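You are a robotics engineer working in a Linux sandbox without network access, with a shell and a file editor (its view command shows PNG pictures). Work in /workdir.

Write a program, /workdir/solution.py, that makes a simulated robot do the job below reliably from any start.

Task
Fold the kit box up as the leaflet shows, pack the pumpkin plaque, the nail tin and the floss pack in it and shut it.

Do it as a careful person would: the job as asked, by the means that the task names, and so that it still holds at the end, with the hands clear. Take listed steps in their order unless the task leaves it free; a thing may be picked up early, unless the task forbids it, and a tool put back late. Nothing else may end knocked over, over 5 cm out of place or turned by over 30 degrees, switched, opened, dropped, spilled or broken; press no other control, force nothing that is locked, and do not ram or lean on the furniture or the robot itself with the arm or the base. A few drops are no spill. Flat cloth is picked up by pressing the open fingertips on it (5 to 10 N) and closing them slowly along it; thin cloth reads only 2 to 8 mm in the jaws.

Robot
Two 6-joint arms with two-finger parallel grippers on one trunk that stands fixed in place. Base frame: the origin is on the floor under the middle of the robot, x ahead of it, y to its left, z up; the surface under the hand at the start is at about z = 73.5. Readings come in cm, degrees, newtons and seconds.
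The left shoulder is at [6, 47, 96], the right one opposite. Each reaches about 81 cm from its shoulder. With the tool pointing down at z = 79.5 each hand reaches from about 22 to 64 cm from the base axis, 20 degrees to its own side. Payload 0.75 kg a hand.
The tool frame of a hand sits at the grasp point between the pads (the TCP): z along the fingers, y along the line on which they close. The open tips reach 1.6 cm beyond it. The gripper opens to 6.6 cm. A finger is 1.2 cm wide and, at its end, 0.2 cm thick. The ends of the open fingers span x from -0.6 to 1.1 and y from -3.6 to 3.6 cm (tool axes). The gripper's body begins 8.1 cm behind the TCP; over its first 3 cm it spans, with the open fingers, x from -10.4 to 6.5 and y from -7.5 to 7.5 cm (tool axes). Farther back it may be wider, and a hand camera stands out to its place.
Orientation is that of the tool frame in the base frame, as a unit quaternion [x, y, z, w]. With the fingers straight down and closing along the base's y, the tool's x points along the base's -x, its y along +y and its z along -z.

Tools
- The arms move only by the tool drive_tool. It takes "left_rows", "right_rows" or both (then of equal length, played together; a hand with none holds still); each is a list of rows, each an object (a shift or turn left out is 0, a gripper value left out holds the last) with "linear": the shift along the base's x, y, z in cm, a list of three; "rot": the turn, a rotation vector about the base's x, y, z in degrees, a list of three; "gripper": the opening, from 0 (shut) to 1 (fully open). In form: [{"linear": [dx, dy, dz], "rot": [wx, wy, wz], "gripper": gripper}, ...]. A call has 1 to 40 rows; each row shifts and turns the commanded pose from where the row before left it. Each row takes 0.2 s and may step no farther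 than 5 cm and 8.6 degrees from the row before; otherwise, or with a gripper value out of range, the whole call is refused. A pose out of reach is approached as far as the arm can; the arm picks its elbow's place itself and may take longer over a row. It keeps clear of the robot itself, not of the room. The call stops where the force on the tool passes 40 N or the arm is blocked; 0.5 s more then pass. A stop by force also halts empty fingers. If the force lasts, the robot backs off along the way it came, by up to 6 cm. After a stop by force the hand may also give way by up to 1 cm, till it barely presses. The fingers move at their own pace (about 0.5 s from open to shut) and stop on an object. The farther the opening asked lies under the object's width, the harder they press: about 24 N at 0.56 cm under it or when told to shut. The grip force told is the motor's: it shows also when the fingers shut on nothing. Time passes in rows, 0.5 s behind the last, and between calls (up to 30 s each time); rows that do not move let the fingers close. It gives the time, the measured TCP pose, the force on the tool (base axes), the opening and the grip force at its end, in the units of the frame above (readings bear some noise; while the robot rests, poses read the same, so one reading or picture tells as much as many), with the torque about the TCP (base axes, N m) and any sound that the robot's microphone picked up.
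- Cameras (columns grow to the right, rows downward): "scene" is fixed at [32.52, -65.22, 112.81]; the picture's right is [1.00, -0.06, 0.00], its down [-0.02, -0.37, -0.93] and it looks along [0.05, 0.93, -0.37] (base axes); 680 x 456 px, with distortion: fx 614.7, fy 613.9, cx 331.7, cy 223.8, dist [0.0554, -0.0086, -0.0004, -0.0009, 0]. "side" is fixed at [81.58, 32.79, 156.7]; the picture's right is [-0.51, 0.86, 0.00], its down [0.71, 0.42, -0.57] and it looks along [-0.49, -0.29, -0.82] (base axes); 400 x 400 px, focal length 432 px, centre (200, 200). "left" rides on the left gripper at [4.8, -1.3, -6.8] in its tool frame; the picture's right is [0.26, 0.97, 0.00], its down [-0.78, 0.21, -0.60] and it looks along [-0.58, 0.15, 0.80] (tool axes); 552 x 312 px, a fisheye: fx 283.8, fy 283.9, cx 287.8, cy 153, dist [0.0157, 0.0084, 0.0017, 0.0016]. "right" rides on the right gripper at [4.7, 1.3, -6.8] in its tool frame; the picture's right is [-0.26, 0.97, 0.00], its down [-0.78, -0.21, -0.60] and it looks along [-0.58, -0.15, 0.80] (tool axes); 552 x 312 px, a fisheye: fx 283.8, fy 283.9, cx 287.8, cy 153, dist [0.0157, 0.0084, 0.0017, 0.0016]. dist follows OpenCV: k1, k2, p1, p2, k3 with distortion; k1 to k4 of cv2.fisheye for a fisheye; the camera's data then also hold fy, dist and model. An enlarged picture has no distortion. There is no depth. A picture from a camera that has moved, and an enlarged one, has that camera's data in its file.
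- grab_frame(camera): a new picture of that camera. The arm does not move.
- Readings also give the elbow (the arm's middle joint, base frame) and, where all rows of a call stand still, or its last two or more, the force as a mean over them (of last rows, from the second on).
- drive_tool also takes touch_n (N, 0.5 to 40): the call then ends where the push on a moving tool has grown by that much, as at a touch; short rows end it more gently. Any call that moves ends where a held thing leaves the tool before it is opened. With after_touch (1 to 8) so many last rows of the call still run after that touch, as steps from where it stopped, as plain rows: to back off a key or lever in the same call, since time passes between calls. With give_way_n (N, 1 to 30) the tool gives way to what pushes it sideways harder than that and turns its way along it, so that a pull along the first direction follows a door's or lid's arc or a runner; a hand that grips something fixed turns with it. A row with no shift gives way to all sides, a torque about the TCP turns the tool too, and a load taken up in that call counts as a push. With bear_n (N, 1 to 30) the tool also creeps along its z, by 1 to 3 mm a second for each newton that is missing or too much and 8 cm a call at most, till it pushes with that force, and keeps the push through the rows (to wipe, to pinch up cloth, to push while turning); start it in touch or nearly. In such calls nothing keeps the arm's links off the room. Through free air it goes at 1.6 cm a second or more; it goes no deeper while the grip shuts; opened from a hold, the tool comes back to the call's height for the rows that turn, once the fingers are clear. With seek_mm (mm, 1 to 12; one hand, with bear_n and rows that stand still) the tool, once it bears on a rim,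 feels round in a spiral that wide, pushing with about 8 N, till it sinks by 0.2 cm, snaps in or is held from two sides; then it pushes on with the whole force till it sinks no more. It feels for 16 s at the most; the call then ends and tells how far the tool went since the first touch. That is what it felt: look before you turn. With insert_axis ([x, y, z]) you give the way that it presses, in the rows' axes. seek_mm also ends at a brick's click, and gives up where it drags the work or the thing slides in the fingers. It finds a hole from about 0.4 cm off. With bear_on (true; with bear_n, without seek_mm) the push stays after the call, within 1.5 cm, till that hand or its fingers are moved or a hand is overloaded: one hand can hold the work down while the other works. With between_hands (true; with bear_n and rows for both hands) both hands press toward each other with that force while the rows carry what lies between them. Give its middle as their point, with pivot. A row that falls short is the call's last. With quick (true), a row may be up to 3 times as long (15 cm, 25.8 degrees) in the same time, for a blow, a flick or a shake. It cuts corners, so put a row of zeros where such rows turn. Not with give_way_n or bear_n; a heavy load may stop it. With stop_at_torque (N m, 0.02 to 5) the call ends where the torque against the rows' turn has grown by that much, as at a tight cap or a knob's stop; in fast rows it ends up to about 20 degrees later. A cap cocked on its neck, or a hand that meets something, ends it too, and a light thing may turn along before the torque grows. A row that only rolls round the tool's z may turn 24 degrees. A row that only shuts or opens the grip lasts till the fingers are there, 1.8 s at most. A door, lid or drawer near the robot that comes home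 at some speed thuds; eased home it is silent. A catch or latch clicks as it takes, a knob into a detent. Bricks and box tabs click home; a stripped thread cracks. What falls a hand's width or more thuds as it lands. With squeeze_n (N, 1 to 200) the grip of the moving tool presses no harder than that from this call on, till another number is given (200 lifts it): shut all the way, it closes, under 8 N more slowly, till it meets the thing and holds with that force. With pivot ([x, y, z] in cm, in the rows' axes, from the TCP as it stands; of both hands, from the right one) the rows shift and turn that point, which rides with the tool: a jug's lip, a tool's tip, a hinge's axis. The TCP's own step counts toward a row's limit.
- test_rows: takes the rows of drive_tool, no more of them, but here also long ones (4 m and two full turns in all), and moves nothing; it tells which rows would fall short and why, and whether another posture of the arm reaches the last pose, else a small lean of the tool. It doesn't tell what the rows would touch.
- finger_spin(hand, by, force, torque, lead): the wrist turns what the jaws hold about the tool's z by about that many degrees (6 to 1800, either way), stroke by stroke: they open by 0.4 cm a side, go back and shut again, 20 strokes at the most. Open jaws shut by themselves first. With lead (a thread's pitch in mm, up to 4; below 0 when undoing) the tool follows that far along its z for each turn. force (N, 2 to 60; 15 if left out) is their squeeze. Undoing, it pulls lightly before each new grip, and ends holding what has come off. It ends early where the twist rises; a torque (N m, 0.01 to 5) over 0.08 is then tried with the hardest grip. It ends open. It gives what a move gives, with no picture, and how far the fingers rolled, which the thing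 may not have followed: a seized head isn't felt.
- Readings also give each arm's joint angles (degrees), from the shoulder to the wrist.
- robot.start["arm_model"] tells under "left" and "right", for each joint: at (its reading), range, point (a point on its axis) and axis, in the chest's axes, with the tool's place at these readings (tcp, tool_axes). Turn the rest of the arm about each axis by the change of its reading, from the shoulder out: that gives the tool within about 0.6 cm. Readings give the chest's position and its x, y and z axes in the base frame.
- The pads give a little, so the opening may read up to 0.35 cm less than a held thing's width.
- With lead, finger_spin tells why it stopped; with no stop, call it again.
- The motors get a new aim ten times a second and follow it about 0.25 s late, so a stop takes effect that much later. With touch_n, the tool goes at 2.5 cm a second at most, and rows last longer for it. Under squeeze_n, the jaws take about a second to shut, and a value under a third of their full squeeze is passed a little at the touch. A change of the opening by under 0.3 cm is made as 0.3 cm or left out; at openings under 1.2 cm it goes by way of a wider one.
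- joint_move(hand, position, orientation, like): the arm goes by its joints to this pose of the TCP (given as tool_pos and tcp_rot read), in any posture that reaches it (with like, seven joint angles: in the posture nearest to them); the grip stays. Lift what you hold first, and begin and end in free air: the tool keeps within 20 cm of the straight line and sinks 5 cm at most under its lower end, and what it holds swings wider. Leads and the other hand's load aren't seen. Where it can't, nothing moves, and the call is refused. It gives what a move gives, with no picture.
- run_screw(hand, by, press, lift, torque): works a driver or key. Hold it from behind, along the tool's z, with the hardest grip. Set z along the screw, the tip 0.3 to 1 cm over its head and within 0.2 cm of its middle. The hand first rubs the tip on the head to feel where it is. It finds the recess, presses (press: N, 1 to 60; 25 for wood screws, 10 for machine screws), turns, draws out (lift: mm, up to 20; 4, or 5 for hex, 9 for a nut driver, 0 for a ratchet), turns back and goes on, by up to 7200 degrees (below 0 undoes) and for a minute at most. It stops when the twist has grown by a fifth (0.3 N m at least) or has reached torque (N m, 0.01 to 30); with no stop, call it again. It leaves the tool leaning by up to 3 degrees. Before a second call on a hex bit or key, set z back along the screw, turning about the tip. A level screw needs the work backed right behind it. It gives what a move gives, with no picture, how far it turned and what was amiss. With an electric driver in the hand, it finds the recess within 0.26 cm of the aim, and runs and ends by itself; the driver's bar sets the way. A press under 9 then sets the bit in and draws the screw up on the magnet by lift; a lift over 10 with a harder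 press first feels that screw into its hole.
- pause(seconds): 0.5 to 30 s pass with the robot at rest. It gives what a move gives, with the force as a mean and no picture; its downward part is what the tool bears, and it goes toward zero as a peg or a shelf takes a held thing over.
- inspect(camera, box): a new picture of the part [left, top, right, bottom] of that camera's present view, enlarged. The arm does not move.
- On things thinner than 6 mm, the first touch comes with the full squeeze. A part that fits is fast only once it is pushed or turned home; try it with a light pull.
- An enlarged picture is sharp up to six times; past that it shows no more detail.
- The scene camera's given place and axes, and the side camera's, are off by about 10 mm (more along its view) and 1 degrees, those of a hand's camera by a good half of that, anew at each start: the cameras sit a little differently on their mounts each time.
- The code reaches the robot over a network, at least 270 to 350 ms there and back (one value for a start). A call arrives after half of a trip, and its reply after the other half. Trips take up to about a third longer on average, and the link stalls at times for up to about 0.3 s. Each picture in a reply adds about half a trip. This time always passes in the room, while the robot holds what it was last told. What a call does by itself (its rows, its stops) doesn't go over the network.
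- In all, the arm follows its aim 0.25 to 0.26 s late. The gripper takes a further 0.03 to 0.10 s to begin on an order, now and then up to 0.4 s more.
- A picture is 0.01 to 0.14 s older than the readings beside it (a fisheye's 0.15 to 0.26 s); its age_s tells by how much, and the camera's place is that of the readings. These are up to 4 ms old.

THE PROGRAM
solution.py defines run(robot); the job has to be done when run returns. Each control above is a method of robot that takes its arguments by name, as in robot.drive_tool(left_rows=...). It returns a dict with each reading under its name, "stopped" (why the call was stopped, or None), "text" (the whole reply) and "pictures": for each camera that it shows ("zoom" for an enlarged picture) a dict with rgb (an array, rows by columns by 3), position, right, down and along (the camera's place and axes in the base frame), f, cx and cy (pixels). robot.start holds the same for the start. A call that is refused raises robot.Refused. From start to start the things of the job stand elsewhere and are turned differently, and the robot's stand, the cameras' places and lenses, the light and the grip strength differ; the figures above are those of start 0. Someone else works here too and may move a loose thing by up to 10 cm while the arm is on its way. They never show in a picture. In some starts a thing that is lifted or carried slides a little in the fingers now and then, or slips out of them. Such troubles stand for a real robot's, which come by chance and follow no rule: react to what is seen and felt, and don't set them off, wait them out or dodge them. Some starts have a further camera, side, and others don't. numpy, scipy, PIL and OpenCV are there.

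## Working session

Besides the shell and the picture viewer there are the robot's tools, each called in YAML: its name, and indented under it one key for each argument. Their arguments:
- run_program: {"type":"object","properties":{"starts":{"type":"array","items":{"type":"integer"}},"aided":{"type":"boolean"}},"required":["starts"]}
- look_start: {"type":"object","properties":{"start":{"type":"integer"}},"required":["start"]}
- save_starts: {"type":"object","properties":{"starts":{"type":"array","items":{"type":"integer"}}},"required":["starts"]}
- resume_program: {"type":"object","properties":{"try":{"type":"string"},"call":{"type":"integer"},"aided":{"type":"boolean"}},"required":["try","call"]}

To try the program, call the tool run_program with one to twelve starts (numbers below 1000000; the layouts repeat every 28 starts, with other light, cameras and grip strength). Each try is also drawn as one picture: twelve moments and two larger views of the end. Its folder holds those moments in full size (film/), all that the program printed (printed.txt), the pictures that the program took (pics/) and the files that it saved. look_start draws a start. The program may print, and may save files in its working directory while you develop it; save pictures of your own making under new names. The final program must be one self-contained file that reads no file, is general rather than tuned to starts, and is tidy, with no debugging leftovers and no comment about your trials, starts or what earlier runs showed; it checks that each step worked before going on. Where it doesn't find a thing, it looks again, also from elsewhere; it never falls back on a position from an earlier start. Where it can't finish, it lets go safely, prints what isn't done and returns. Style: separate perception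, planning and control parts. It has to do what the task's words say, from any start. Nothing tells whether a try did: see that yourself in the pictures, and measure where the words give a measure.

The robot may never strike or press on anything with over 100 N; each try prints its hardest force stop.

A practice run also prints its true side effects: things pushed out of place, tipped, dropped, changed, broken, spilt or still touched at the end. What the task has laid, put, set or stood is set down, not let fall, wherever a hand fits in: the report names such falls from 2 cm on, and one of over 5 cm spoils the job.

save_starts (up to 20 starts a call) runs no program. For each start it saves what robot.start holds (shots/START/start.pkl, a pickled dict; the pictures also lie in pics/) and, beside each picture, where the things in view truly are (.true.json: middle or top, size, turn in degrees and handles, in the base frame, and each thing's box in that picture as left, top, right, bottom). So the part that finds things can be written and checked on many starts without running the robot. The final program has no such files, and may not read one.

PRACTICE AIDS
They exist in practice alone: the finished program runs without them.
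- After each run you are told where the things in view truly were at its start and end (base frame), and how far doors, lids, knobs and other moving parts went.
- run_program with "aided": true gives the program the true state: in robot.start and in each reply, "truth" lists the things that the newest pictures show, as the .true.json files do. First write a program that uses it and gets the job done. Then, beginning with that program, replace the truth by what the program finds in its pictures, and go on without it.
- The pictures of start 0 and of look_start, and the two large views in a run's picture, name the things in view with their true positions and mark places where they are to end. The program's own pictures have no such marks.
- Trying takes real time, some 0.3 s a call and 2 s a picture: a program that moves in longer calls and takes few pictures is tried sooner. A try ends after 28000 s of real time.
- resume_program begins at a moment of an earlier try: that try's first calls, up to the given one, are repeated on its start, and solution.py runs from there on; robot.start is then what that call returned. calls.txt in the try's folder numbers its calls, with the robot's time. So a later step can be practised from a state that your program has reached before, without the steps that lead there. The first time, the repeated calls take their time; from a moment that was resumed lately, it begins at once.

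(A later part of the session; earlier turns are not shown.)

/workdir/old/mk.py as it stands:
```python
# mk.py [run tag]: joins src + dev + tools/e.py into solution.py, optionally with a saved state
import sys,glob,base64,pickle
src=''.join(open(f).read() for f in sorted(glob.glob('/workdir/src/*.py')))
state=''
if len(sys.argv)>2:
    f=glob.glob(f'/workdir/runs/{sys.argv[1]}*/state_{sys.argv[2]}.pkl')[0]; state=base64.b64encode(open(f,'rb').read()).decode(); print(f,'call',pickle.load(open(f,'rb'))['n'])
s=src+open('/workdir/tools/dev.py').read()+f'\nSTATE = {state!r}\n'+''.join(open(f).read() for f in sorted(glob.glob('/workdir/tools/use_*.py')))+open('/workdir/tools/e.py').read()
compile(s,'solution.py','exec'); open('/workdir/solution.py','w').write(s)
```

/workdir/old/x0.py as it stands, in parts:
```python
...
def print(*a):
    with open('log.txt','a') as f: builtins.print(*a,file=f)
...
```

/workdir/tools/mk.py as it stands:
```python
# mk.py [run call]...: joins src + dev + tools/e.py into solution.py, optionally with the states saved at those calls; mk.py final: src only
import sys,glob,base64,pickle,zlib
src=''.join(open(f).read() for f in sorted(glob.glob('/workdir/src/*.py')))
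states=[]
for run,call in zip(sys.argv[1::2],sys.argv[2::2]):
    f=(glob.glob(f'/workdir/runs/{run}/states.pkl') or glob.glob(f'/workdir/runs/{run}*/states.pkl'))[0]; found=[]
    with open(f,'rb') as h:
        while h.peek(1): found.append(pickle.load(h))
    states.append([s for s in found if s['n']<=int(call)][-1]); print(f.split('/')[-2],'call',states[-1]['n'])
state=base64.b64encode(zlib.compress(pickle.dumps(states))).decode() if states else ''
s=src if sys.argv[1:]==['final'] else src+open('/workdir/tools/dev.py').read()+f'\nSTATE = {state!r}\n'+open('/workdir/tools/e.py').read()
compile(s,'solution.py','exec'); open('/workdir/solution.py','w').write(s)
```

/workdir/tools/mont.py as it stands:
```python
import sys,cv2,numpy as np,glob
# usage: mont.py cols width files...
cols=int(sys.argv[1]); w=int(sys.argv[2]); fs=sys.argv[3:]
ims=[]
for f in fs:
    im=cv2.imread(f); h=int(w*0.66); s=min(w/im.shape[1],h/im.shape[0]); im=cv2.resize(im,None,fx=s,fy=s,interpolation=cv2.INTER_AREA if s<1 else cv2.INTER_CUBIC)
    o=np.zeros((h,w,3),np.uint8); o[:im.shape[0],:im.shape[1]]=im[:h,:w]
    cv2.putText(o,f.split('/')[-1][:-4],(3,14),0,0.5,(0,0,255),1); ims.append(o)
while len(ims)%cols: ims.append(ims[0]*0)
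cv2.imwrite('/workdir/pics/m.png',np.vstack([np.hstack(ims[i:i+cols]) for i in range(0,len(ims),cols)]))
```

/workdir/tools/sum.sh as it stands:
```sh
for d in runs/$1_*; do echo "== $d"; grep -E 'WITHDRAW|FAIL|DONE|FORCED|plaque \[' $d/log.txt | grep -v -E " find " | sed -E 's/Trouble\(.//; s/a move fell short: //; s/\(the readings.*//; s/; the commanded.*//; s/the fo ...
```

View /workdir/runs/094_start70/film.png

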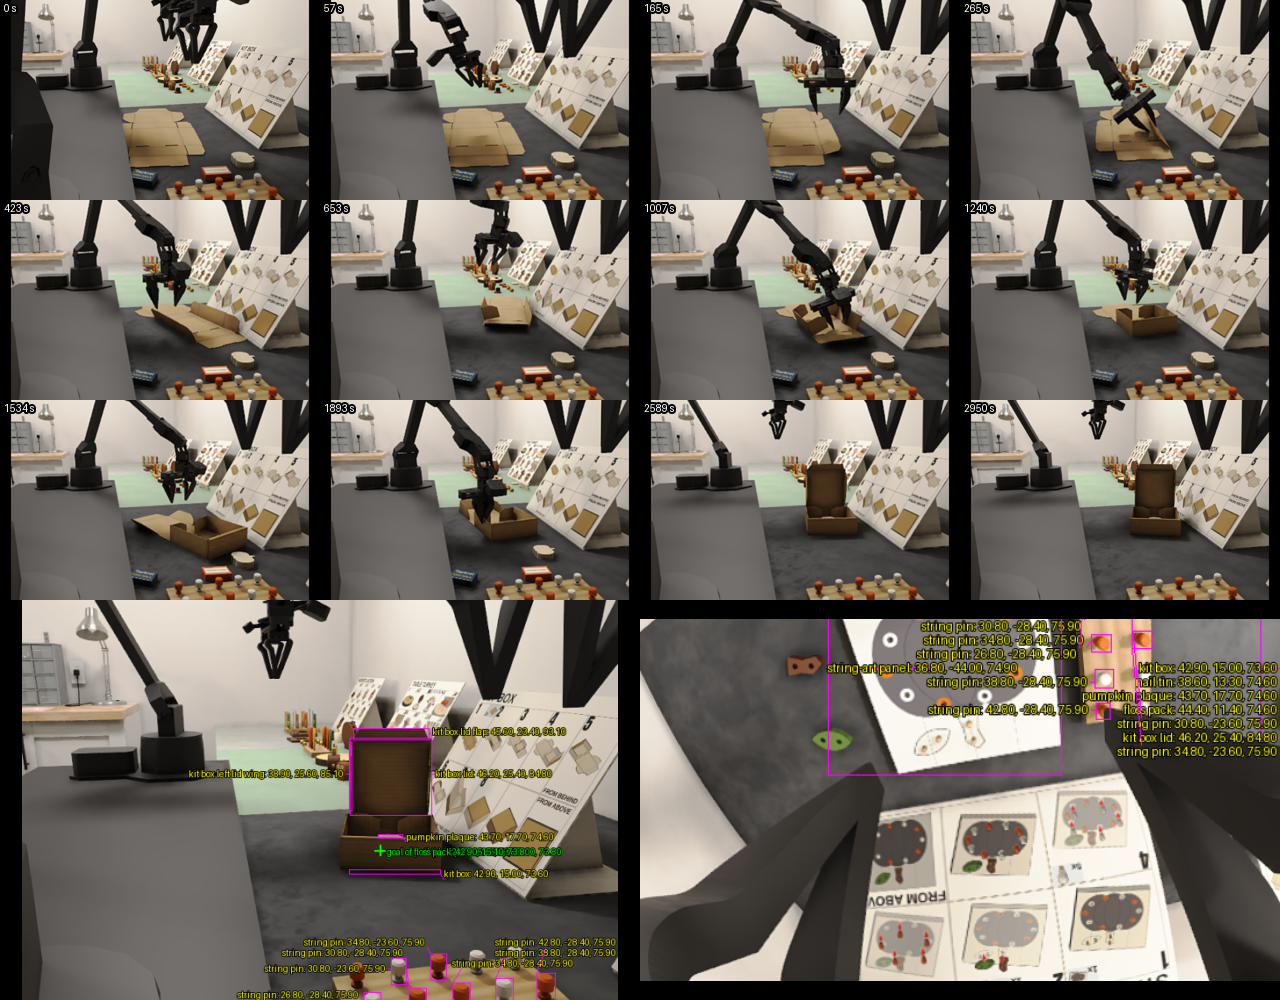

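```bash
cd /workdir && python3 tools/mk.py
```

```text
(no output)
```

run_program:
  starts: [59,64,67,70,73]
  aided: true

```text
start 59: the program ran to its end; ended at 3215 s after 1092 calls; force stops 5, the hardest at 49 N; side effects: none; picture: runs/095_start59/film.png
truly, at the start (base frame, cm): kit box middle [31.3, 12.6, 73.6], turned 9.0 degrees; pumpkin plaque middle [43.8, -8.7, 74.3], turned -58.0 degrees; kit box inside top [31.3, 12.8, 73.8], turned 9.0 degrees; nail tin middle [30.7, -12.1, 74.3], turned -27.0 degrees; floss pack middle [55.9, -3.7, 74.3], turned -104.0 degrees; string pin middle [34.8, -18.6, 75.9], turned -90.0 degrees; string pin middle [38.8, -18.6, 75.9], turned -90.0 degrees; string pin middle [34.8, -23.4, 75.9], turned -90.0 degrees; string pin middle [38.8, -23.4, 75.9], turned -90.0 degrees; string pin middle [30.8, -18.6, 75.9], turned -90.0 degrees; string pin middle [30.8, -23.4, 75.9], turned -90.0 degrees; string pin middle [42.8, -18.6, 75.9], turned -90.0 degrees; string pin middle [42.8, -23.4, 75.9], turned -90.0 degrees; string pin middle [26.8, -18.6, 75.9], turned -90.0 degrees; pin holder middle [34.8, -21.0, 74.5], turned -90.0 degrees; string pin middle [26.8, -23.4, 75.9], turned -90.0 degrees
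truly, at the end (base frame, cm): kit box middle [37.8, 8.4, 73.6], turned -22.0 degrees; pumpkin plaque middle [38.9, 10.8, 74.6], turned 62.0 degrees; kit box inside top [37.9, 8.6, 73.8], turned -22.0 degrees; nail tin middle [33.8, 7.0, 74.6], turned 65.0 degrees; floss pack middle [39.3, 4.6, 74.6], turned -103.0 degrees; string-art panel middle [36.8, -39.0, 74.9], turned -90.0 degrees; kit box left lid wing middle [34.2, 17.8, 84.6], turned to 97.3 degrees (shut 90.0, open 0.0); string pin middle [26.8, -23.4, 75.9], turned -90.0 degrees; string pin middle [30.8, -23.4, 75.9], turned -90.0 degrees; stem cutout middle [30.5, -56.4, 74.1], turned -20.0 degrees; kit box lid flap middle [39.9, 13.6, 92.2], turned to 64.5 degrees (shut 90.0, open 0.0); string pin middle [34.8, -23.4, 75.9], turned -90.0 degrees; string pin middle [38.8, -23.4, 75.9], turned -90.0 degrees; kit box lid middle [41.4, 17.1, 84.7], turned to 52.2 degrees (shut 90.0, open 0.0); leaf cutout middle [40.8, -57.0, 74.1], turned 70.0 degrees; string pin middle [26.8, -18.6, 75.9], turned -90.0 degrees
truly, parts that move: kit box right side turns from 90 (shut) to 0 (open) degrees: -0 at the start, -0 to 147.6 on the way, 91.4 at the end; kit box front wall turns from 90 (shut) to 0 (open) degrees: -0 at the start, -0.1 to 90.6 on the way, 89.5 at the end; kit box back wall turns from 90 (shut) to 0 (open) degrees: -0 at the start, -1.5 to 90.6 on the way, 51.1 at the end; kit box left side turns from 90 (shut) to 0 (open) degrees: -0 at the start, -0 to 144.3 on the way, 91.4 at the end; kit box wall top turns from 90 (shut) to 0 (open) degrees: -0 at the start, -0 to 94 on the way, 92.6 at the end; kit box right front ear turns from 90 (shut) to 0 (open) degrees: -0 at the start, -25 to 163.2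 on the way, 89.6 at the end; kit box left front ear turns from 90 (shut) to 0 (open) degrees: -0 at the start, -15.6 to 166.4 on the way, 89.6 at the end; kit box left back ear turns from 90 (shut) to 0 (open) degrees: 0 at the start, -15.7 to 172 on the way, 94.8 at the end

start 64: the program ran to its end; ended at 2584 s after 950 calls; force stops 1, the hardest at 54 N; side effects: none; picture: runs/095_start64/film.png
truly, at the start (base frame, cm): kit box middle [29.2, 9.3, 73.6], turned 44.0 degrees; pumpkin plaque middle [58.3, 11.1, 74.3], turned 109.0 degrees; kit box inside top [29.1, 9.4, 73.8], turned 44.0 degrees; nail tin middle [44.2, -13.7, 74.3], turned -138.0 degrees; floss pack middle [51.7, -7.8, 74.3], turned 74.0 degrees; kit box right side middle [36.6, 16.5, 73.6], turned to -0.0 degrees (shut 90.0, open 0.0); kit box right back ear middle [29.4, 23.8, 73.6], turned to 0.0 degrees (shut 90.0, open 0.0); kit box right front ear middle [43.7, 9.1, 73.6], turned to -0.0 degrees (shut 90.0, open 0.0); kit box right lid wing middle [21.5, 30.4, 73.6], turned to 0.0 degrees (shut 90.0, open 0.0); kit box back wall middle [22.0, 16.7, 73.6], turned to -0.0 degrees (shut 90.0, open 0.0); kit box left front ear middle [29.0, -5.3, 73.6], turned to -0.0 degrees (shut 90.0, open 0.0); leaflet middle [67.0, 35.1, 86.8], turned -64.0 degrees; kit box inner wall middle [40.5, -2.4, 73.6], turned to -0.0 degrees (shut 90.0, open 0.0); kit box wall top middle [38.5, -0.2, 73.6], turned to -0.0 degrees (shut 90.0, open 0.0); kit box front wall middle [36.4, 1.9, 73.6], turned to -0.0 degrees (shut 90.0, open 0.0); string pin middle [53.3, -15.4, 75.9], turned -45.0 degrees
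truly, at the end (base frame, cm): kit box middle [38.3, 17.1, 73.6], turned -2.0 degrees; pumpkin plaque middle [38.2, 20.5, 74.6], turned 84.0 degrees; kit box inside top [38.3, 17.2, 73.8], turned -2.0 degrees; nail tin middle [35.6, 14.5, 74.6], turned -92.0 degrees; floss pack middle [40.6, 14.6, 74.6], turned -92.0 degrees; kit box left back ear middle [33.8, 24.6, 76.3], turned to 89.5 degrees (shut 90.0, open 0.0); kit box back wall middle [38.5, 24.8, 76.3], turned to 87.8 degrees (shut 90.0, open 0.0); kit box right back ear middle [43.2, 24.3, 76.3], turned to 89.5 degrees (shut 90.0, open 0.0); kit box lid middle [38.3, 17.8, 78.7], turned to 94.3 degrees (shut 90.0, open 0.0); kit box left lid wing middle [31.3, 17.8, 76.7], turned to 95.5 degrees (shut 90.0, open 0.0); kit box left side middle [30.6, 17.3, 76.3], turned to 89.8 degrees (shut 90.0, open 0.0); kit box right lid wing middle [45.3, 17.3, 76.7], turned to 95.3 degrees (shut 90.0, open 0.0); kit box right side middle [45.9, 16.8, 76.3], turned to 89.8 degrees (shut 90.0, open 0.0); kit box wall top middle [38.0, 9.7, 78.9], turned to 93.2 degrees (shut 90.0, open 0.0); kit box left front ear middle [33.3, 9.9, 76.3], turned to 89.6 degrees (shut 90.0, open 0.0); kit box lid flap middle [38.1, 10.6, 76.2], turned to 85.4 degrees (shut 90.0, open 0.0)
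truly, parts that move: kit box right side turns from 90 (shut) to 0 (open) degrees: -0 at the start, -0 to 144.5 on the way, 89.8 at the end; kit box right back ear turns from 90 (shut) to 0 (open) degrees: 0 at the start, -17.5 to 172 on the way, 89.5 at the end; kit box right front ear turns from 90 (shut) to 0 (open) degrees: -0 at the start, -17.3 to 159.7 on the way, 89.6 at the end; kit box right lid wing turns from 90 (shut) to 0 (open) degrees: 0 at the start, 0 to 172 on the way, 95.3 at the end; kit box back wall turns from 90 (shut) to 0 (open) degrees: -0 at the start, -1.6 to 90.6 on the way, 87.8 at the end; kit box left front ear turns from 90 (shut) to 0 (open) degrees: -0 at the start, -12.2 to 168.4 on the way, 89.6 at the end; kit box inner wall turns from 90 (shut) to 0 (open) degrees: -0 at the start, -0.5 to 118.5 on the way, 86 at the end; kit box wall top turns from 90 (shut) to 0 (open) degrees: -0 at the start, -0.1 to 93.9 on the way, 93.2 at the end

start 67: the program ran to its end; ended at 2626 s after 960 calls; force stops 0; side effects: none; picture: runs/095_start67/film.png
truly, at the start (base frame, cm): kit box middle [26.6, 12.5, 73.6], turned -19.0 degrees; pumpkin plaque middle [49.6, -9.9, 74.3], turned -47.0 degrees; kit box inside top [26.6, 12.6, 73.8], turned -19.0 degrees; nail tin middle [28.3, -13.3, 74.3], turned -1.0 degrees; floss pack middle [38.7, -10.6, 74.3], turned 24.0 degrees; kit box right side middle [36.4, 9.2, 73.6], turned to -0.0 degrees (shut 90.0, open 0.0); kit box right back ear middle [39.6, 18.9, 73.6], turned to 0.0 degrees (shut 90.0, open 0.0); string pin middle [30.8, -18.6, 75.9], turned -90.0 degrees; kit box back wall middle [29.9, 22.3, 73.6], turned to -0.0 degrees (shut 90.0, open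 0.0); string pin middle [34.8, -18.6, 75.9], turned -90.0 degrees; string pin middle [26.8, -18.6, 75.9], turned -90.0 degrees; string pin middle [38.8, -18.6, 75.9], turned -90.0 degrees; string pin middle [30.8, -23.4, 75.9], turned -90.0 degrees; string pin middle [34.8, -23.4, 75.9], turned -90.0 degrees; kit box right front ear middle [33.1, -0.5, 73.6], turned to -0.0 degrees (shut 90.0, open 0.0); string pin middle [26.8, -23.4, 75.9], turned -90.0 degrees
truly, at the end (base frame, cm): kit box middle [40.4, 10.4, 73.6], turned 4.0 degrees; pumpkin plaque middle [40.6, 13.3, 74.6], turned 92.0 degrees; kit box inside top [40.4, 10.6, 73.8], turned 4.0 degrees; nail tin middle [38.1, 7.6, 74.6], turned 95.0 degrees; floss pack middle [43.5, 7.7, 74.6], turned 94.0 degrees; string-art panel middle [36.8, -39.0, 74.9], turned -90.0 degrees; stem cutout middle [30.5, -56.4, 74.1], turned -20.0 degrees; string pin middle [26.8, -23.4, 75.9], turned -90.0 degrees; string pin middle [30.8, -23.4, 75.9], turned -90.0 degrees; string pin middle [34.8, -23.4, 75.9], turned -90.0 degrees; string pin middle [38.8, -23.4, 75.9], turned -90.0 degrees; leaf cutout middle [40.8, -57.0, 74.1], turned 70.0 degrees; string pin middle [26.8, -18.6, 75.9], turned -90.0 degrees; string pin middle [30.8, -18.6, 75.9], turned -90.0 degrees; string pin middle [42.8, -23.4, 75.9], turned -90.0 degrees; string pin middle [34.8, -18.6, 75.9], turned -90.0 degrees
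truly, parts that move: kit box right side turns from 90 (shut) to 0 (open) degrees: -0 at the start, -0 to 141.5 on the way, 89.6 at the end; kit box right back ear turns from 90 (shut) to 0 (open) degrees: 0 at the start, -10.2 to 172 on the way, 90.9 at the end; kit box back wall turns from 90 (shut) to 0 (open) degrees: -0 at the start, -1.6 to 90.5 on the way, 87.8 at the end; kit box right front ear turns from 90 (shut) to 0 (open) degrees: -0 at the start, -10 to 160.3 on the way, 89.6 at the end; kit box front wall turns from 90 (shut) to 0 (open) degrees: -0 at the start, -0.1 to 91.2 on the way, 89.5 at the end; kit box wall top turns from 90 (shut) to 0 (open) degrees: -0 at the start, -0.2 to 90.8 on the way, 89.4 at the end; kit box left side turns from 90 (shut) to 0 (open) degrees: -0 at the start, -0 to 143.3 on the way, 89.6 at the end; kit box lid turns from 90 (shut) to 0 (open) degrees: 0 at the start, -0.6 to 93.3 on the way, 93 at the end

start 70: the program ran to its end; ended at 2440 s after 913 calls; force stops 0; side effects: none; picture: runs/095_start70/film.png
truly, at the start (base frame, cm): kit box middle [28.4, 9.0, 73.6], turned -8.0 degrees; pumpkin plaque middle [46.6, -11.5, 74.3], turned -92.0 degrees; kit box inside top [28.5, 9.2, 73.8], turned -8.0 degrees; nail tin middle [21.2, -15.1, 74.3], turned -31.0 degrees; floss pack middle [37.4, -16.3, 74.3], turned -5.0 degrees; string pin middle [30.8, -23.6, 75.9], turned -90.0 degrees; string pin middle [34.8, -23.6, 75.9], turned -90.0 degrees; string pin middle [26.8, -23.6, 75.9], turned -90.0 degrees; string pin middle [38.8, -23.6, 75.9], turned -90.0 degrees; string pin middle [42.8, -23.6, 75.9], turned -90.0 degrees; string pin middle [30.8, -28.4, 75.9], turned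 -90.0 degrees; string pin middle [34.8, -28.4, 75.9], turned -90.0 degrees; kit box inner wall middle [26.2, -7.1, 73.6], turned to -0.0 degrees (shut 90.0, open 0.0); string pin middle [26.8, -28.4, 75.9], turned -90.0 degrees; string pin middle [38.8, -28.4, 75.9], turned -90.0 degrees; pin holder middle [34.8, -26.0, 74.5], turned -90.0 degrees
truly, at the end (base frame, cm): kit box middle [41.6, 12.2, 73.6], turned 1.0 degrees; pumpkin plaque middle [41.5, 15.7, 74.6], turned 94.0 degrees; kit box inside top [41.6, 12.4, 73.8], turned 1.0 degrees; nail tin middle [39.2, 9.6, 74.6], turned 93.0 degrees; floss pack middle [44.5, 9.3, 74.6], turned -89.0 degrees; string pin middle [30.8, -28.4, 75.9], turned -90.0 degrees; string pin middle [34.8, -28.4, 75.9], turned -90.0 degrees; string-art panel middle [36.8, -44.0, 74.9], turned -90.0 degrees; string pin middle [26.8, -28.4, 75.9], turned -90.0 degrees; string pin middle [38.8, -28.4, 75.9], turned -90.0 degrees; string pin middle [42.8, -28.4, 75.9], turned -90.0 degrees; string pin middle [30.8, -23.6, 75.9], turned -90.0 degrees; string pin middle [34.8, -23.6, 75.9], turned -90.0 degrees; string pin middle [26.8, -23.6, 75.9], turned -90.0 degrees; pin holder middle [34.8, -26.0, 74.5], turned -90.0 degrees; string pin middle [38.8, -23.6, 75.9], turned -90.0 degrees
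truly, parts that move: kit box inner wall turns from 90 (shut) to 0 (open) degrees: -0 at the start, -0.5 to 122.3 on the way, 90.2 at the end; kit box right side turns from 90 (shut) to 0 (open) degrees: -0 at the start, -0 to 146.4 on the way, 89.5 at the end; kit box back wall turns from 90 (shut) to 0 (open) degrees: -0 at the start, -1.7 to 90.6 on the way, 87.7 at the end; kit box right back ear turns from 90 (shut) to 0 (open) degrees: 0 at the start, -21.3 to 172 on the way, 90.7 at the end; kit box front wall turns from 90 (shut) to 0 (open) degrees: -0 at the start, -0.1 to 90.5 on the way, 89.5 at the end; kit box left side turns from 90 (shut) to 0 (open) degrees: -0 at the start, -0 to 145.8 on the way, 89.5 at the end; kit box lid turns from 90 (shut) to 0 (open) degrees: 0 at the start, -0.7 to 92.7 on the way, 92.6 at the end; kit box lid flap turns from 90 (shut) to 0 (open) degrees: 0 at the start, 0 to 142.4 on the way, 87.2 at the end

start 73: the program ran to its end; ended at 2562 s after 911 calls; force stops 0; side effects: none; picture: runs/095_start73/film.png
truly, at the start (base frame, cm): kit box middle [33.7, 17.0, 73.6], turned -23.0 degrees; pumpkin plaque middle [46.5, -11.0, 74.3], turned 54.0 degrees; kit box inside top [33.8, 17.1, 73.8], turned -23.0 degrees; nail tin middle [23.3, -8.4, 74.3], turned 24.0 degrees; floss pack middle [49.6, 4.4, 74.3], turned -170.0 degrees; string pin middle [34.8, -18.6, 75.9], turned -90.0 degrees; string pin middle [30.8, -18.6, 75.9], turned -90.0 degrees; string pin middle [38.8, -18.6, 75.9], turned -90.0 degrees; string pin middle [26.8, -18.6, 75.9], turned -90.0 degrees; string pin middle [34.8, -23.4, 75.9], turned -90.0 degrees; string pin middle [30.8, -23.4, 75.9], turned -90.0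 degrees; string pin middle [42.8, -18.6, 75.9], turned -90.0 degrees; string pin middle [38.8, -23.4, 75.9], turned -90.0 degrees; string pin middle [26.8, -23.4, 75.9], turned -90.0 degrees; pin holder middle [34.8, -21.0, 74.5], turned -90.0 degrees; string pin middle [42.8, -23.4, 75.9], turned -90.0 degrees
truly, at the end (base frame, cm): kit box middle [35.0, 16.6, 73.6], turned 8.0 degrees; pumpkin plaque middle [34.5, 20.1, 74.6], turned 97.0 degrees; kit box inside top [35.0, 16.8, 73.8], turned 8.0 degrees; nail tin middle [32.7, 13.9, 74.6], turned 98.0 degrees; floss pack middle [38.1, 14.1, 74.6], turned 97.0 degrees; string-art panel middle [36.8, -39.0, 74.9], turned -90.0 degrees; string pin middle [26.8, -23.4, 75.9], turned -90.0 degrees; string pin middle [30.8, -23.4, 75.9], turned -90.0 degrees; stem cutout middle [30.5, -56.4, 74.1], turned -20.0 degrees; string pin middle [34.8, -23.4, 75.9], turned -90.0 degrees; kit box left back ear middle [29.3, 23.2, 76.3], turned to 89.7 degrees (shut 90.0, open 0.0); kit box back wall middle [33.9, 24.3, 76.3], turned to 87.7 degrees (shut 90.0, open 0.0); string pin middle [38.8, -23.4, 75.9], turned -90.0 degrees; kit box right back ear middle [38.7, 24.5, 76.3], turned to 89.8 degrees (shut 90.0, open 0.0); string pin middle [26.8, -18.6, 75.9], turned -90.0 degrees; leaf cutout middle [40.8, -57.0, 74.1], turned 70.0 degrees
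truly, parts that move: kit box back wall turns from 90 (shut) to 0 (open) degrees: -0 at the start, -1.6 to 90.5 on the way, 87.7 at the end; kit box right side turns from 90 (shut) to 0 (open) degrees: -0 at the start, -0 to 144.2 on the way, 89.5 at the end; kit box right back ear turns from 90 (shut) to 0 (open) degrees: 0 at the start, -14.7 to 172 on the way, 89.8 at the end; kit box left side turns from 90 (shut) to 0 (open) degrees: -0 at the start, -0 to 144.8 on the way, 89.5 at the end; kit box left back ear turns from 90 (shut) to 0 (open) degrees: 0 at the start, -16.7 to 172 on the way, 89.7 at the end; kit box front wall turns from 90 (shut) to 0 (open) degrees: -0 at the start, -0.1 to 91.6 on the way, 89.5 at the end; kit box right front ear turns from 90 (shut) to 0 (open) degrees: -0 at the start, -14.5 to 167.3 on the way, 89.6 at the end; kit box lid turns from 90 (shut) to 0 (open) degrees: 0 at the start, -0.5 to 93.2 on the way, 92.9 at the end
```

```bash
cd /workdir && sh tools/sum.sh 095; n=$(grep -n "TRACE back" runs/095_start59/log.txt | head -1 | cut -d: -f1); sed -n "$((n-8)),$((n+62))p" runs/095_start59/log.txt | cut -c1-150
```

```text
== runs/095_start59
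787 WITHDRAW stopped in row 6 (left hand): the held thing left the tool
944 WITHDRAW stopped in row 23 (left hand): passed its limit at 49 N 
968 WITHDRAW stopped in row 15 (left hand): passed its limit at 40 N 
992 WITHDRAW stopped in row 16 (left hand): passed its limit at 48 N 
1016 WITHDRAW stopped in row 15 (left hand): passed its limit at 48 N 
1057 WITHDRAW the box is not as expected')
1076 WITHDRAW stopped in row 19 (left hand): passed its limit at 40 N 
1088 FAIL the lid does not stay shut') [('experiment', 2361), ('work', 2226), ('shut_lid', 2209)]
1088 WITHDRAW the lid does not stay shut')
== runs/095_start64
555 WITHDRAW stopped in row 3 (left hand): passed its limit at 54 N 
949 DONE 2057s
== runs/095_start67
959 DONE 2073s
== runs/095_start70
778 WITHDRAW the item was not grasped')
912 DONE 1937s
== runs/095_start73
732 WITHDRAW the item was not grasped')
910 DONE 2002s
866 lead5 m5.0 e [-0.0 -0.0 0.4] 0.71/293/99 OFF to90/84
876 press21 m2.4 lw=99/97 ^172 e [-0.0 -0.0 0.3] 0.89/316/20 OFF to90/84
878 left rw=92/97 ^97 e [0.0 0.0 0.5] 0.83/222/25 OFF to90/84
880 left fl=61/64 ^64 e [-0.0 -0.0 0.5] 0.94/358/30 OFF to90/84
882 left lbe=93/92 ^92 e [-0.1 -0.1 0.5] 0.94/411/8 OFF to90/84
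884 left rbe=98/98 ^98 e [0.0 -0.1 0.4] 0.88/294/11 OFF to90/84
887 right e [-0.1 0.0 0.2] 0.81/244/99 OFF to90/84
890 left e [-0.0 -0.1 0.5] 0.93/432/99 OFF to90/84
890 TRACE back lid flap left wing right wing left back ear right back ear m4.0 m1.4
893    r [0.2 1.9 5.1] F 0 -3 19 | 0 ? ? ? ? 92 98  | [-0.0 0.0 -0.0]
895    l [-6.8 29.3 2.5] F 1 0 1 | ? -0 64 97 97 ? ?  | [-0.0 0.0 -0.0]
896    l [-6.9 29.2 2.4] F -0 -0 1 | ? 0 64 99 97 ? ?  | [-0.0 0.0 1.0]
897    l [-6.8 14.0 14.2] F 3 -3 -2 | ? 2 64 99 ? 92 ?  | [-0.0 0.1 -0.0]
898    l [-6.8 21.1 13.1] F 3 -3 -2 | ? 1 64 98 ? 92 ?  | [-0.0 0.0 -0.0]
899    l [-6.0 20.7 20.0] F 0 0 -2 | ? ? 64 97 ? 92 98  | [-0.0 0.0 -0.0]
900    r [0.3 -5.5 12.5] F 3 4 -2 | ? -1 64 97 97 ? ?  | [-0.0 0.0 -0.0]
905 left ba=26/29 li=2/-1 ^2 e [-0.0 0.1 0.2] 0.89/438/99 0.83/763/99
909 right e [0.6 -0.5 -0.5] 0.76/284/99
913 left e [0.0 -0.1 0.2] 0.80/309/99
913 TRACE back lid flap left wing right wing left back ear right back ear m4.5 m1.4
916    r [-0.0 1.7 5.3] F -1 -4 22 | 29 ? 64 ? ? 92 98  | [-0.0 0.0 -0.0]
918    l [-0.0 32.5 2.3] F 0 -1 1 | ? -1 64 97 97 ? ?  | [-0.0 0.0 -0.0]
919    l [0.0 13.3 6.4] F -3 0 4 | 91 57 64 97 ? 93 98  | [-0.0 0.0 -0.0]
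920    r [-0.1 -3.0 8.4] F 3 4 -3 | 91 57 64 97 97 93 98  | [-0.0 0.0 -0.0]
921    r [-0.8 2.8 10.1] F -1 -5 3 | 90 58 112 97 97 93 98  | [-0.0 0.0 -0.0]
922    l [0.1 13.5 4.3] F -2 2 5 | 87 83 97 96 ? 89 89  | [0.1 0.3 -0.0]
922    r [-0.9 1.9 6.3] F 0 -3 1 | 87 83 97 96 ? 89 89  | [0.1 0.3 -0.0]
923    r [0.1 1.5 9.0] F -2 -4 2 | 87 84 93 96 ? 89 89  | [0.1 0.3 -0.0]
924    l [0.1 13.4 3.9] F -0 1 4 | 87 88 91 96 ? 89 89  | [0.1 0.3 -0.0]
925    r [-0.0 1.6 5.3] F -1 -1 13 | 87 88 91 96 ? 89 89  | [0.1 0.3 -0.0]
926    l [0.1 13.2 10.1] F 0 -0 -2 | 77 56 ? 96 96 89 89  | [0.1 0.4 -0.0]
927    r [-0.0 -5.9 11.9] F 2 4 -2 | 76 56 64 96 96 89 89  | [0.1 0.1 -0.0]
932 left ba=39/52 li=72/53 ^88 e [-0.0 -0.0 0.0] 0.85/245/84 0.66/413/99
935 right e [-0.1 0.0 0.1] 0.69/255/99 OFF li72/53
938 left e [0.0 -0.7 -0.2] 0.60/176/99 OFF ba39/52 li72/53 rbe98/89
938 TRACE back lid flap left wing right wing left back ear right back ear m6.6 m1.4
941    r [-0.1 1.8 5.1] F -0 -5 23 | ? ? ? 96 96 89 89  | [0.0 0.0 -0.0]
943    l [0.1 22.8 7.6] F 1 1 1 | 52 52 ? 96 ? 89 ?  | [0.0 0.0 -0.0]
944 STOP stopped in row 23 (left hand): the force on the tool passed its limit at 49 N (the readings are from after the
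944 WITHDRAW Trouble('a move fell short: stopped in row 23 (left hand): the force on the tool passed its limit at 49 N (the readings are from after th
956 left ba=69/51 li=28/52 ^88 e [-0.3 -0.6 0.1] 0.86/340/51 0.81/467/99
959 right e [-0.3 -0.2 -0.2] 0.79/178/99 OFF li28/52
962 left e [-0.0 0.1 -0.2] 0.84/331/99 OFF ba69/51 li28/52
962 TRACE back lid flap left wing right wing left back ear right back ear m6.1 m-0.7
965    r [-0.0 1.7 5.2] F -2 -7 23 | ? ? ? 97 97 95 98  | [0.1 0.0 0.0]
967    l [-0.1 19.9 8.6] F 1 1 1 | 51 52 ? 97 97 95 98  | [0.1 0.0 0.0]
968 STOP stopped in row 15 (left hand): the force on the tool passed its limit at 40 N (the readings are from after the
968 WITHDRAW Trouble('a move fell short: stopped in row 15 (left hand): the force on the tool passed its limit at 40 N (the readings are from after th
980 left ba=51/51 li=53/52 ^88 e [-0.1 0.0 0.1] 0.81/351/99 0.86/578/99
983 right e [-0.1 0.2 0.0] 0.87/338/99
986 left e [-0.0 0.2 -0.0] 0.89/325/99
986 TRACE back lid flap left wing right wing left back ear right back ear m5.4 m-1.1
989    r [0.2 1.7 5.0] F 0 -1 22 | 51 ? ? ? 97 95 98  | [-0.0 0.1 0.0]
991    l [0.0 21.0 7.3] F 1 0 0 | 51 52 ? 97 97 95 ?  | [-0.0 0.1 0.0]
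992 STOP stopped in row 16 (left hand): the force on the tool passed its limit at 48 N (the readings are from after the
992 WITHDRAW Trouble('a move fell short: stopped in row 16 (left hand): the force on the tool passed its limit at 48 N (the readings are from after th
1004 left ba=50/51 li=54/52 ^88 e [-0.2 -0.0 0.3] 0.69/318/97 0.89/602/99
1007 right e [-0.1 0.1 0.2] 0.82/323/99
1010 left e [-0.1 0.1 0.2] 0.90/321/99
1010 TRACE back lid flap left wing right wing left back ear right back ear m5.0 m-1.5
1013    r [0.0 1.8 5.0] F 0 -3 21 | 51 ? ? ? 97 95 98  | [0.0 0.0 0.0]
1015    l [0.1 21.0 7.3] F 2 1 1 | 51 52 ? 97 97 95 ?  | [0.0 0.0 0.0]
1016 STOP stopped in row 15 (left hand): the force on the tool passed its limit at 48 N (the readings are from after the
1016 WITHDRAW Trouble('a move fell short: stopped in row 15 (left hand): the force on the tool passed its limit at 48 N (the readings are from after t
1028 left ba=53/51 li=51/52 ^88 e [-0.0 0.0 0.1] 0.68/319/99 0.82/665/99
1031 right e [-0.1 0.2 0.0] 0.83/324/99
1034 left e [-0.1 0.1 0.0] 0.92/332/99
1034 TRACE back lid flap left wing right wing left back ear right back ear m4.5 m-1.8
1037    r [-0.1 1.6 5.1] F -0 -2 25 | ? ? ? 97 97 95 98  | [0.0 -0.0 0.0]
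1039    l [-0.1 20.6 7.4] F 1 2 0 | 51 52 ? 97 97 95 98  | [0.0 -0.0 0.0]
1040    l [1.8 16.3 8.9] F -9 15 32 | 62 61 ? 98 98 107 109  | [0.4 -0.1 -2.0]
```

```bash
cd /workdir && cat > tools/picof.py <<'EOF'
# picof.py RUN FIRST LAST: the pictures taken between these calls
import sys,glob,os
def pics(run):
    calls=[l.split() for l in open(f'/workdir/runs/{run}/calls.txt')]
    grabs=[(int(c[0]),float(c[1])) for c in calls if c[3]=='grab_frame']
    files=sorted(glob.glob(f'/workdir/runs/{run}/pics/*.png'),key=lambda f:int(os.path.basename(f).split('_')[0]))
    files=[f for f in files if not os.path.basename(f).startswith('000')]
    return grabs,files
if __name__=='__main__':
    g,f=pics(sys.argv[1]); print(len(g),len(f),file=sys.stderr)
    for (n,t),p in zip(g,f):
        if int(sys.argv[2])<=n<=int(sys.argv[3]): print(n,t,os.path.basename(p),file=sys.stderr); print(p)
EOF
python3 tools/picof.py 094_start64 795 900 >/tmp/l.txt; sed -n 795,891p runs/094_start64/calls.txt | awk '{printf "%s:%s%s ", $1, int($2), substr($4,1,1)}'
```

```text
795:2118g 796:2122d 797:2122g 798:2132d 799:2136d 800:2136g 801:2139d 802:2140g 803:2144d 804:2145g 805:2155d 806:2158d 807:2158g 808:2167d 809:2172d 810:2173g 811:2176d 812:2176g 813:2184d 814:2184g 815:2189d 816:2191d 817:2193d 818:2199d 819:2201d 820:2202d 821:2203j 822:2212d 823:2214d 824:2214g 825:2222d 826:2227d 827:2227g 828:2233d 829:2238d 830:2239g 831:2243d 832:2243g 833:2251d 834:2251g 835:2259d 836:2259g 837:2265d 838:2267d 839:2269d 840:2275d 841:2277d 842:2278d 843:2279j 844:2288d 845:2290d 846:2290g 847:2300d 848:2305d 849:2305g 850:2309d 851:2311d 852:2313d 853:2319d 854:2321d 855:2323d 856:2324j 857:2332d 858:2339d 859:2339g 860:2344d 861:2345g 862:2348d 863:2348g 864:2357d 865:2361d 866:2363d 867:2365d 868:2372d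 869:2373d 870:2375d 871:2376j 872:2385d 873:2392d 874:2392g 875:2402d 876:2407d 877:2407g 878:2411d 879:2413d 880:2415d 881:2421d 882:2423d 883:2424d 884:2425j 885:2434d 886:2441d 887:2441g 888:2443d 889:2444d 890:2445j 891:2453d 139 139
795 2118.9 861_right.png
797 2122.7 863_right.png
800 2136.3 866_right.png
802 2140.0 868_right.png
804 2145.1 870_right.png
807 2158.7 873_right.png
810 2173.1 877_right.png
812 2176.8 879_right.png
814 2184.6 881_right.png
824 2214.3 891_right.png
827 2227.9 894_left.png
830 2239.0 897_right.png
832 2243.8 899_right.png
834 2251.6 901_right.png
836 2259.8 903_right.png
846 2290.4 914_right.png
849 2305.9 917_right.png
859 2339.9 927_right.png
861 2345.1 929_right.png
863 2348.8 931_right.png
874 2392.3 942_right.png
877 2407.7 945_right.png
887 2441.8 956_right.png
```

```bash
cd /workdir && for d in runs/09[2-3]_* runs/095_*; do echo -n "$(basename $d): "; grep -E "^[0-9]+ right e" $d/log.txt | sed -E 's/^[0-9]+ right e //; s/ OFF.*//; s/\/[0-9]+\/99//g' | tr '\n' '|' | sed 's/-0\.0/0/g; s/0\.0/0/g; s/0\././g' | cut -c1-250; echo; done
```

```text
092_start0: [-.1 .1 -1.1] .86|[0 .2 -.7] .86|[0 .2 -.9] .84|[0 .1 -.7] .81|[-.3 .2 .2] .66|

092_start13: [0 .1 .1] .84|[.1 .2 .3] .87|[.2 .2 .1] .83|[-.1 .1 .9] .72|

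092_start15: [-.1 .1 -.5] .79|[.1 .1 -.2] .90|[-.1 .1 .1] .86|[-.1 .1 -.1] .89|[0 0 -.2] .82|[0 .1 -.6] .78|[-.1 0 -.2] .80|

092_start18: 
092_start20: [-.1 .1 0] .91|[0 0 .5] .84|[0 .1 -.1] .82|[-.1 .1 -.1] .75|

092_start24: [-.1 .1 -.5] .83|[-.1 .1 -.5] .78|[0 .2 -.4] .85|[-.1 .2 .2] .75|[-.2 .1 .3] .75|[.1 .1 -.4] .72|

092_start25: [-.1 .1 .9] .86|[-.2 .3 -.1] .85|[0 .1 .1] .85|[-.2 .2 .2] .78|[-.1 .2 .4] .73|[0 .3 -.1] .70|

092_start26: [.1 .1 -.4] .89|[.1 0 -.3] .88|[0 .2 .1] .85|[0 .1 -.6] .80|[.1 .1 -.5] .80|[.1 0 -.8] .76|

092_start27: [.1 -.1 -.4] .84|[.1 0 .1] .85|[-.1 .1 .5] .81|[-.1 .1 -.2] .82|[-.1 0 -.3] .72|

092_start3: [-.1 .1 -.1] .81|[0 .2 .4] .82|[-.1 .1 -.3] .83|[-.1 .1 .1] .66|[-.1 .2 -.3] .72|

092_start6: [0 .1 -.5] .77|[0 .1 -.3] .73|[-.2 .1 0] .84|[-.1 0 -.1] .81|[-.1 -.3 -.1] .70|

092_start8: [.1 -.1 -.7] .88|[.1 -.1 -.3] .83|[0 .1 -.1] .88|[.1 -.1 -.7] .70|[.1 -.1 -.7] .70|[0 0 .2] .85|[.1 0 -.8] .68|[-.1 -.1 -.2] .75|

093_start29: [0 0 0] .84|[0 .1 -.1] .81|[-.1 0 -.2] .82|[.1 0 -.5] .75|

093_start30: [0 0 -.2] .85|[-.1 .1 -.2] .78|[.1 .1 .1] .74|[0 0 .2] .68|[0 0 -.9] .70|

093_start32: [.1 .2 .7] .89|[0 .3 0] .89|[.1 .2 0] .78|[.1 .2 .3] .79|[.2 .2 -.2] .82|[.1 .1 0] .90|[.1 .1 .7] .79|

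093_start33: [-.1 0 0] .90|[.1 -.1 -.6] .87|[0 0 -.1] .82|[0 0 -.2] .81|

093_start34: [.1 .1 -.8] .92|[.1 .1 -.2] .89|[-.1 .1 -.4] .87|[0 .1 .2] .84|[-.1 .2 .1] .85|[-.1 .1 .1] .77|

093_start35: [-.1 .1 -.5] .93|[-.1 .1 -.3] .91|[-.1 .1 -.4] .89|[0 0 .1] .85|[-.1 0 -.5] .73|

093_start37: [-.1 .1 -.2] .87|[-.1 .2 .1] .87|[-.1 .1 -.6] .84|[0 .1 -.7] .79|[0 .2 -.5] .77|[0 .2 0] .73|

093_start38: [0 .2 .7] .89|[0 .1 .5] .86|[0 .1 .6] .87|[0 .2 .4] .76|

093_start41: [.1 .2 .2] .88|[.2 .2 .4] .87|[.1 .2 .3] .82|[.1 .2 .9] .81|

093_start43: [0 0 -.3] .89|[.1 .1 -.2] .88|[-.1 .1 .4] .87|[-.1 0 .4] .88|[-.1 .1 .5] .87|[-.1 .1 -.5] .80|

093_start46: [.1 0 -.8] .87|[.1 .1 -.4] .82|[0 .1 0] .78|[0 .1 -1.0] .81|

093_start52: [0 .2 -.5] .86|[.1 .2 .3] .81|[0 .1 .3] .83|[0 .1 0] .78|

095_start59: [-.1 .1 -.4] .91|[-.1 .2 .2] .90|[-.1 .1 .3] .85|[-.1 0 .2] .81|[.6 -.5 -.5] .76|[-.1 0 .1] .69|[-.3 -.2 -.2] .79|[-.1 .2 0] .87|[-.1 .1 .2] .82|[-.1 .2 0] .83|[-.1 .1 .2] .75|

095_start64: [0 .1 -.5] .83|[-.1 .1 -.2] .90|[0 .1 0] .87|[.1 0 .1] .83|[.1 0 -.7] .82|

095_start67: [0 -.1 -.7] .85|[0 -.2 .2] .84|[0 -.1 .1] .79|[0 -.1 -.1] .85|[0 -.1 -.9] .77|

095_start70: [-.1 0 -.9] .88|[0 0 -.4] .84|[0 0 0] .84|[0 0 .3] .87|

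095_start73: [0 .1 -.1] .84|[0 .2 .3] .80|[0 .1 .4] .82|[-.1 .1 .3] .83|
```

```bash
cd /workdir && python3 tools/mont.py 5 380 $(cat /tmp/l.txt | tail -20)
```

```text
(no output)
```

View /workdir/pics/m.png

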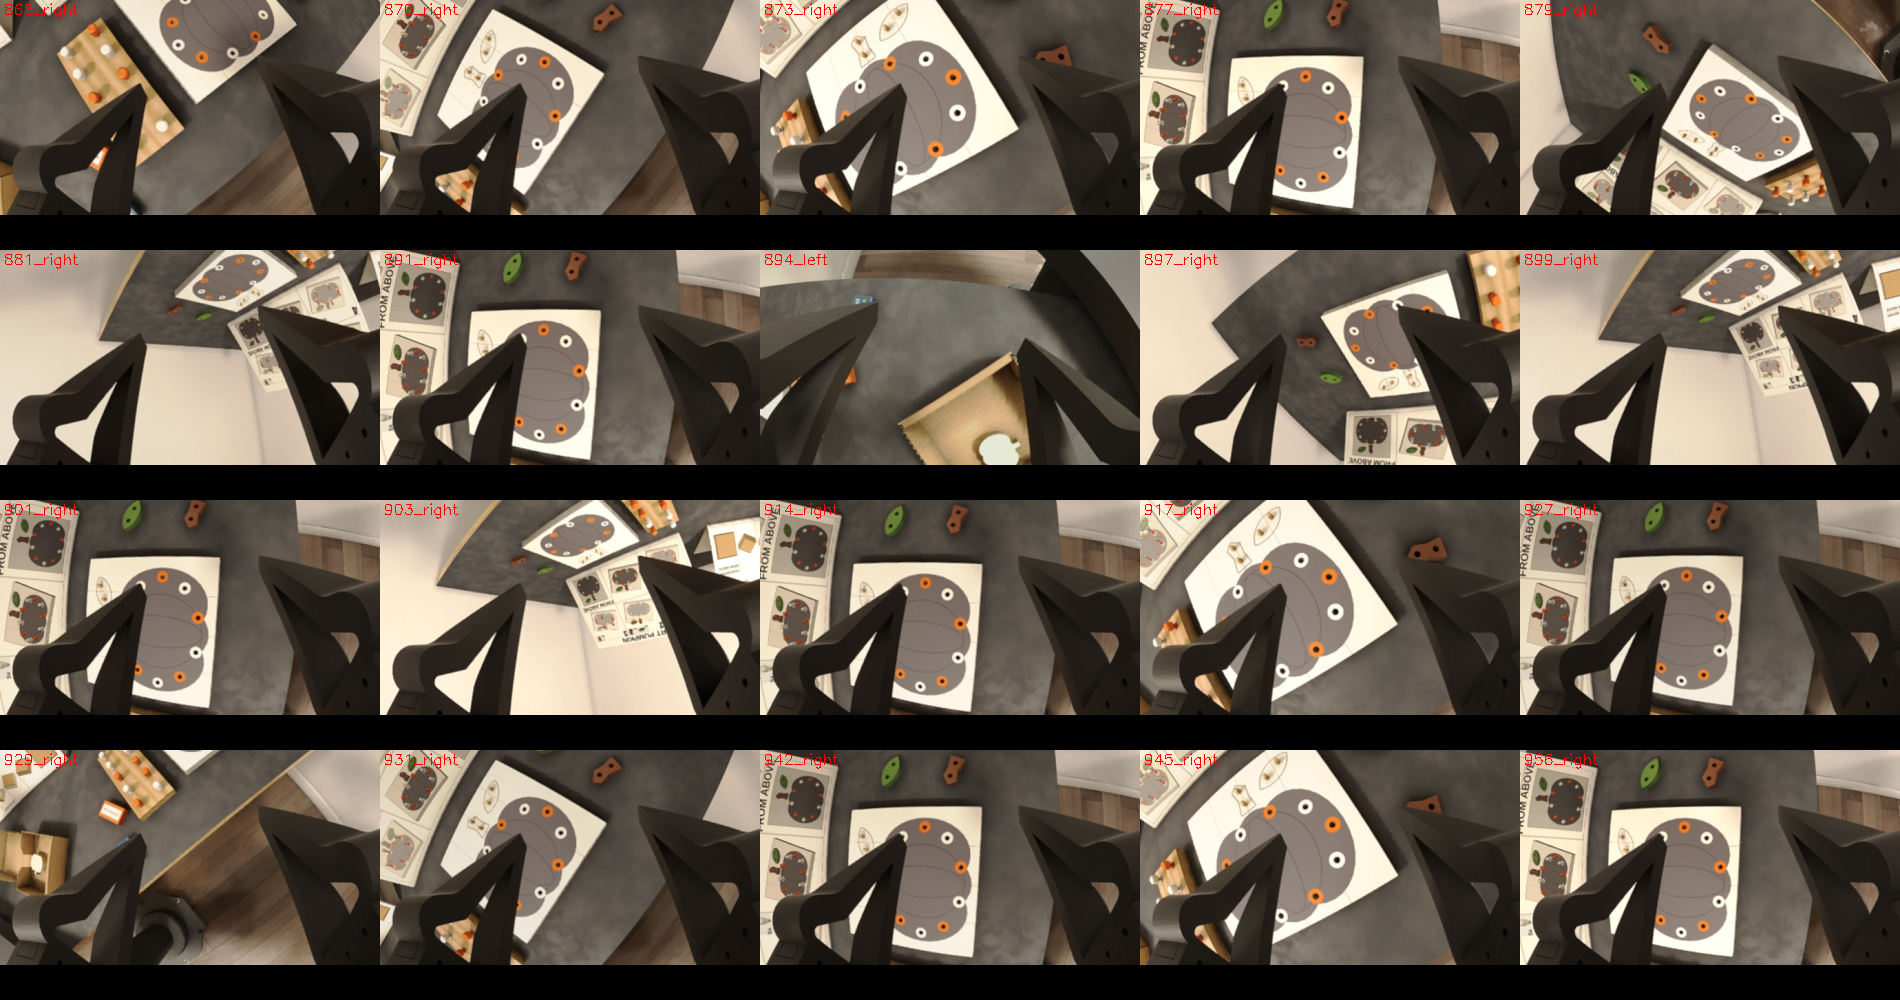

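```bash
cd /workdir && python3 tools/picof.py 094_start64 735 800 >/tmp/l.txt; python3 tools/mont.py 5 380 $(cat /tmp/l.txt | tail -20)
```

```text
139 139
741 1956.4 806_left.png
743 1962.0 808_left.png
754 1993.6 819_left.png
756 1997.8 821_left.png
758 2007.0 823_left.png
769 2037.5 834_left.png
771 2041.4 836_left.png
774 2053.4 839_right.png
777 2064.6 843_left.png
779 2071.8 845_left.png
782 2081.3 848_right.png
784 2085.2 850_right.png
787 2096.9 853_right.png
789 2100.7 855_right.png
791 2104.5 857_right.png
793 2110.3 859_right.png
795 2118.9 861_right.png
797 2122.7 863_right.png
800 2136.3 866_right.png
```

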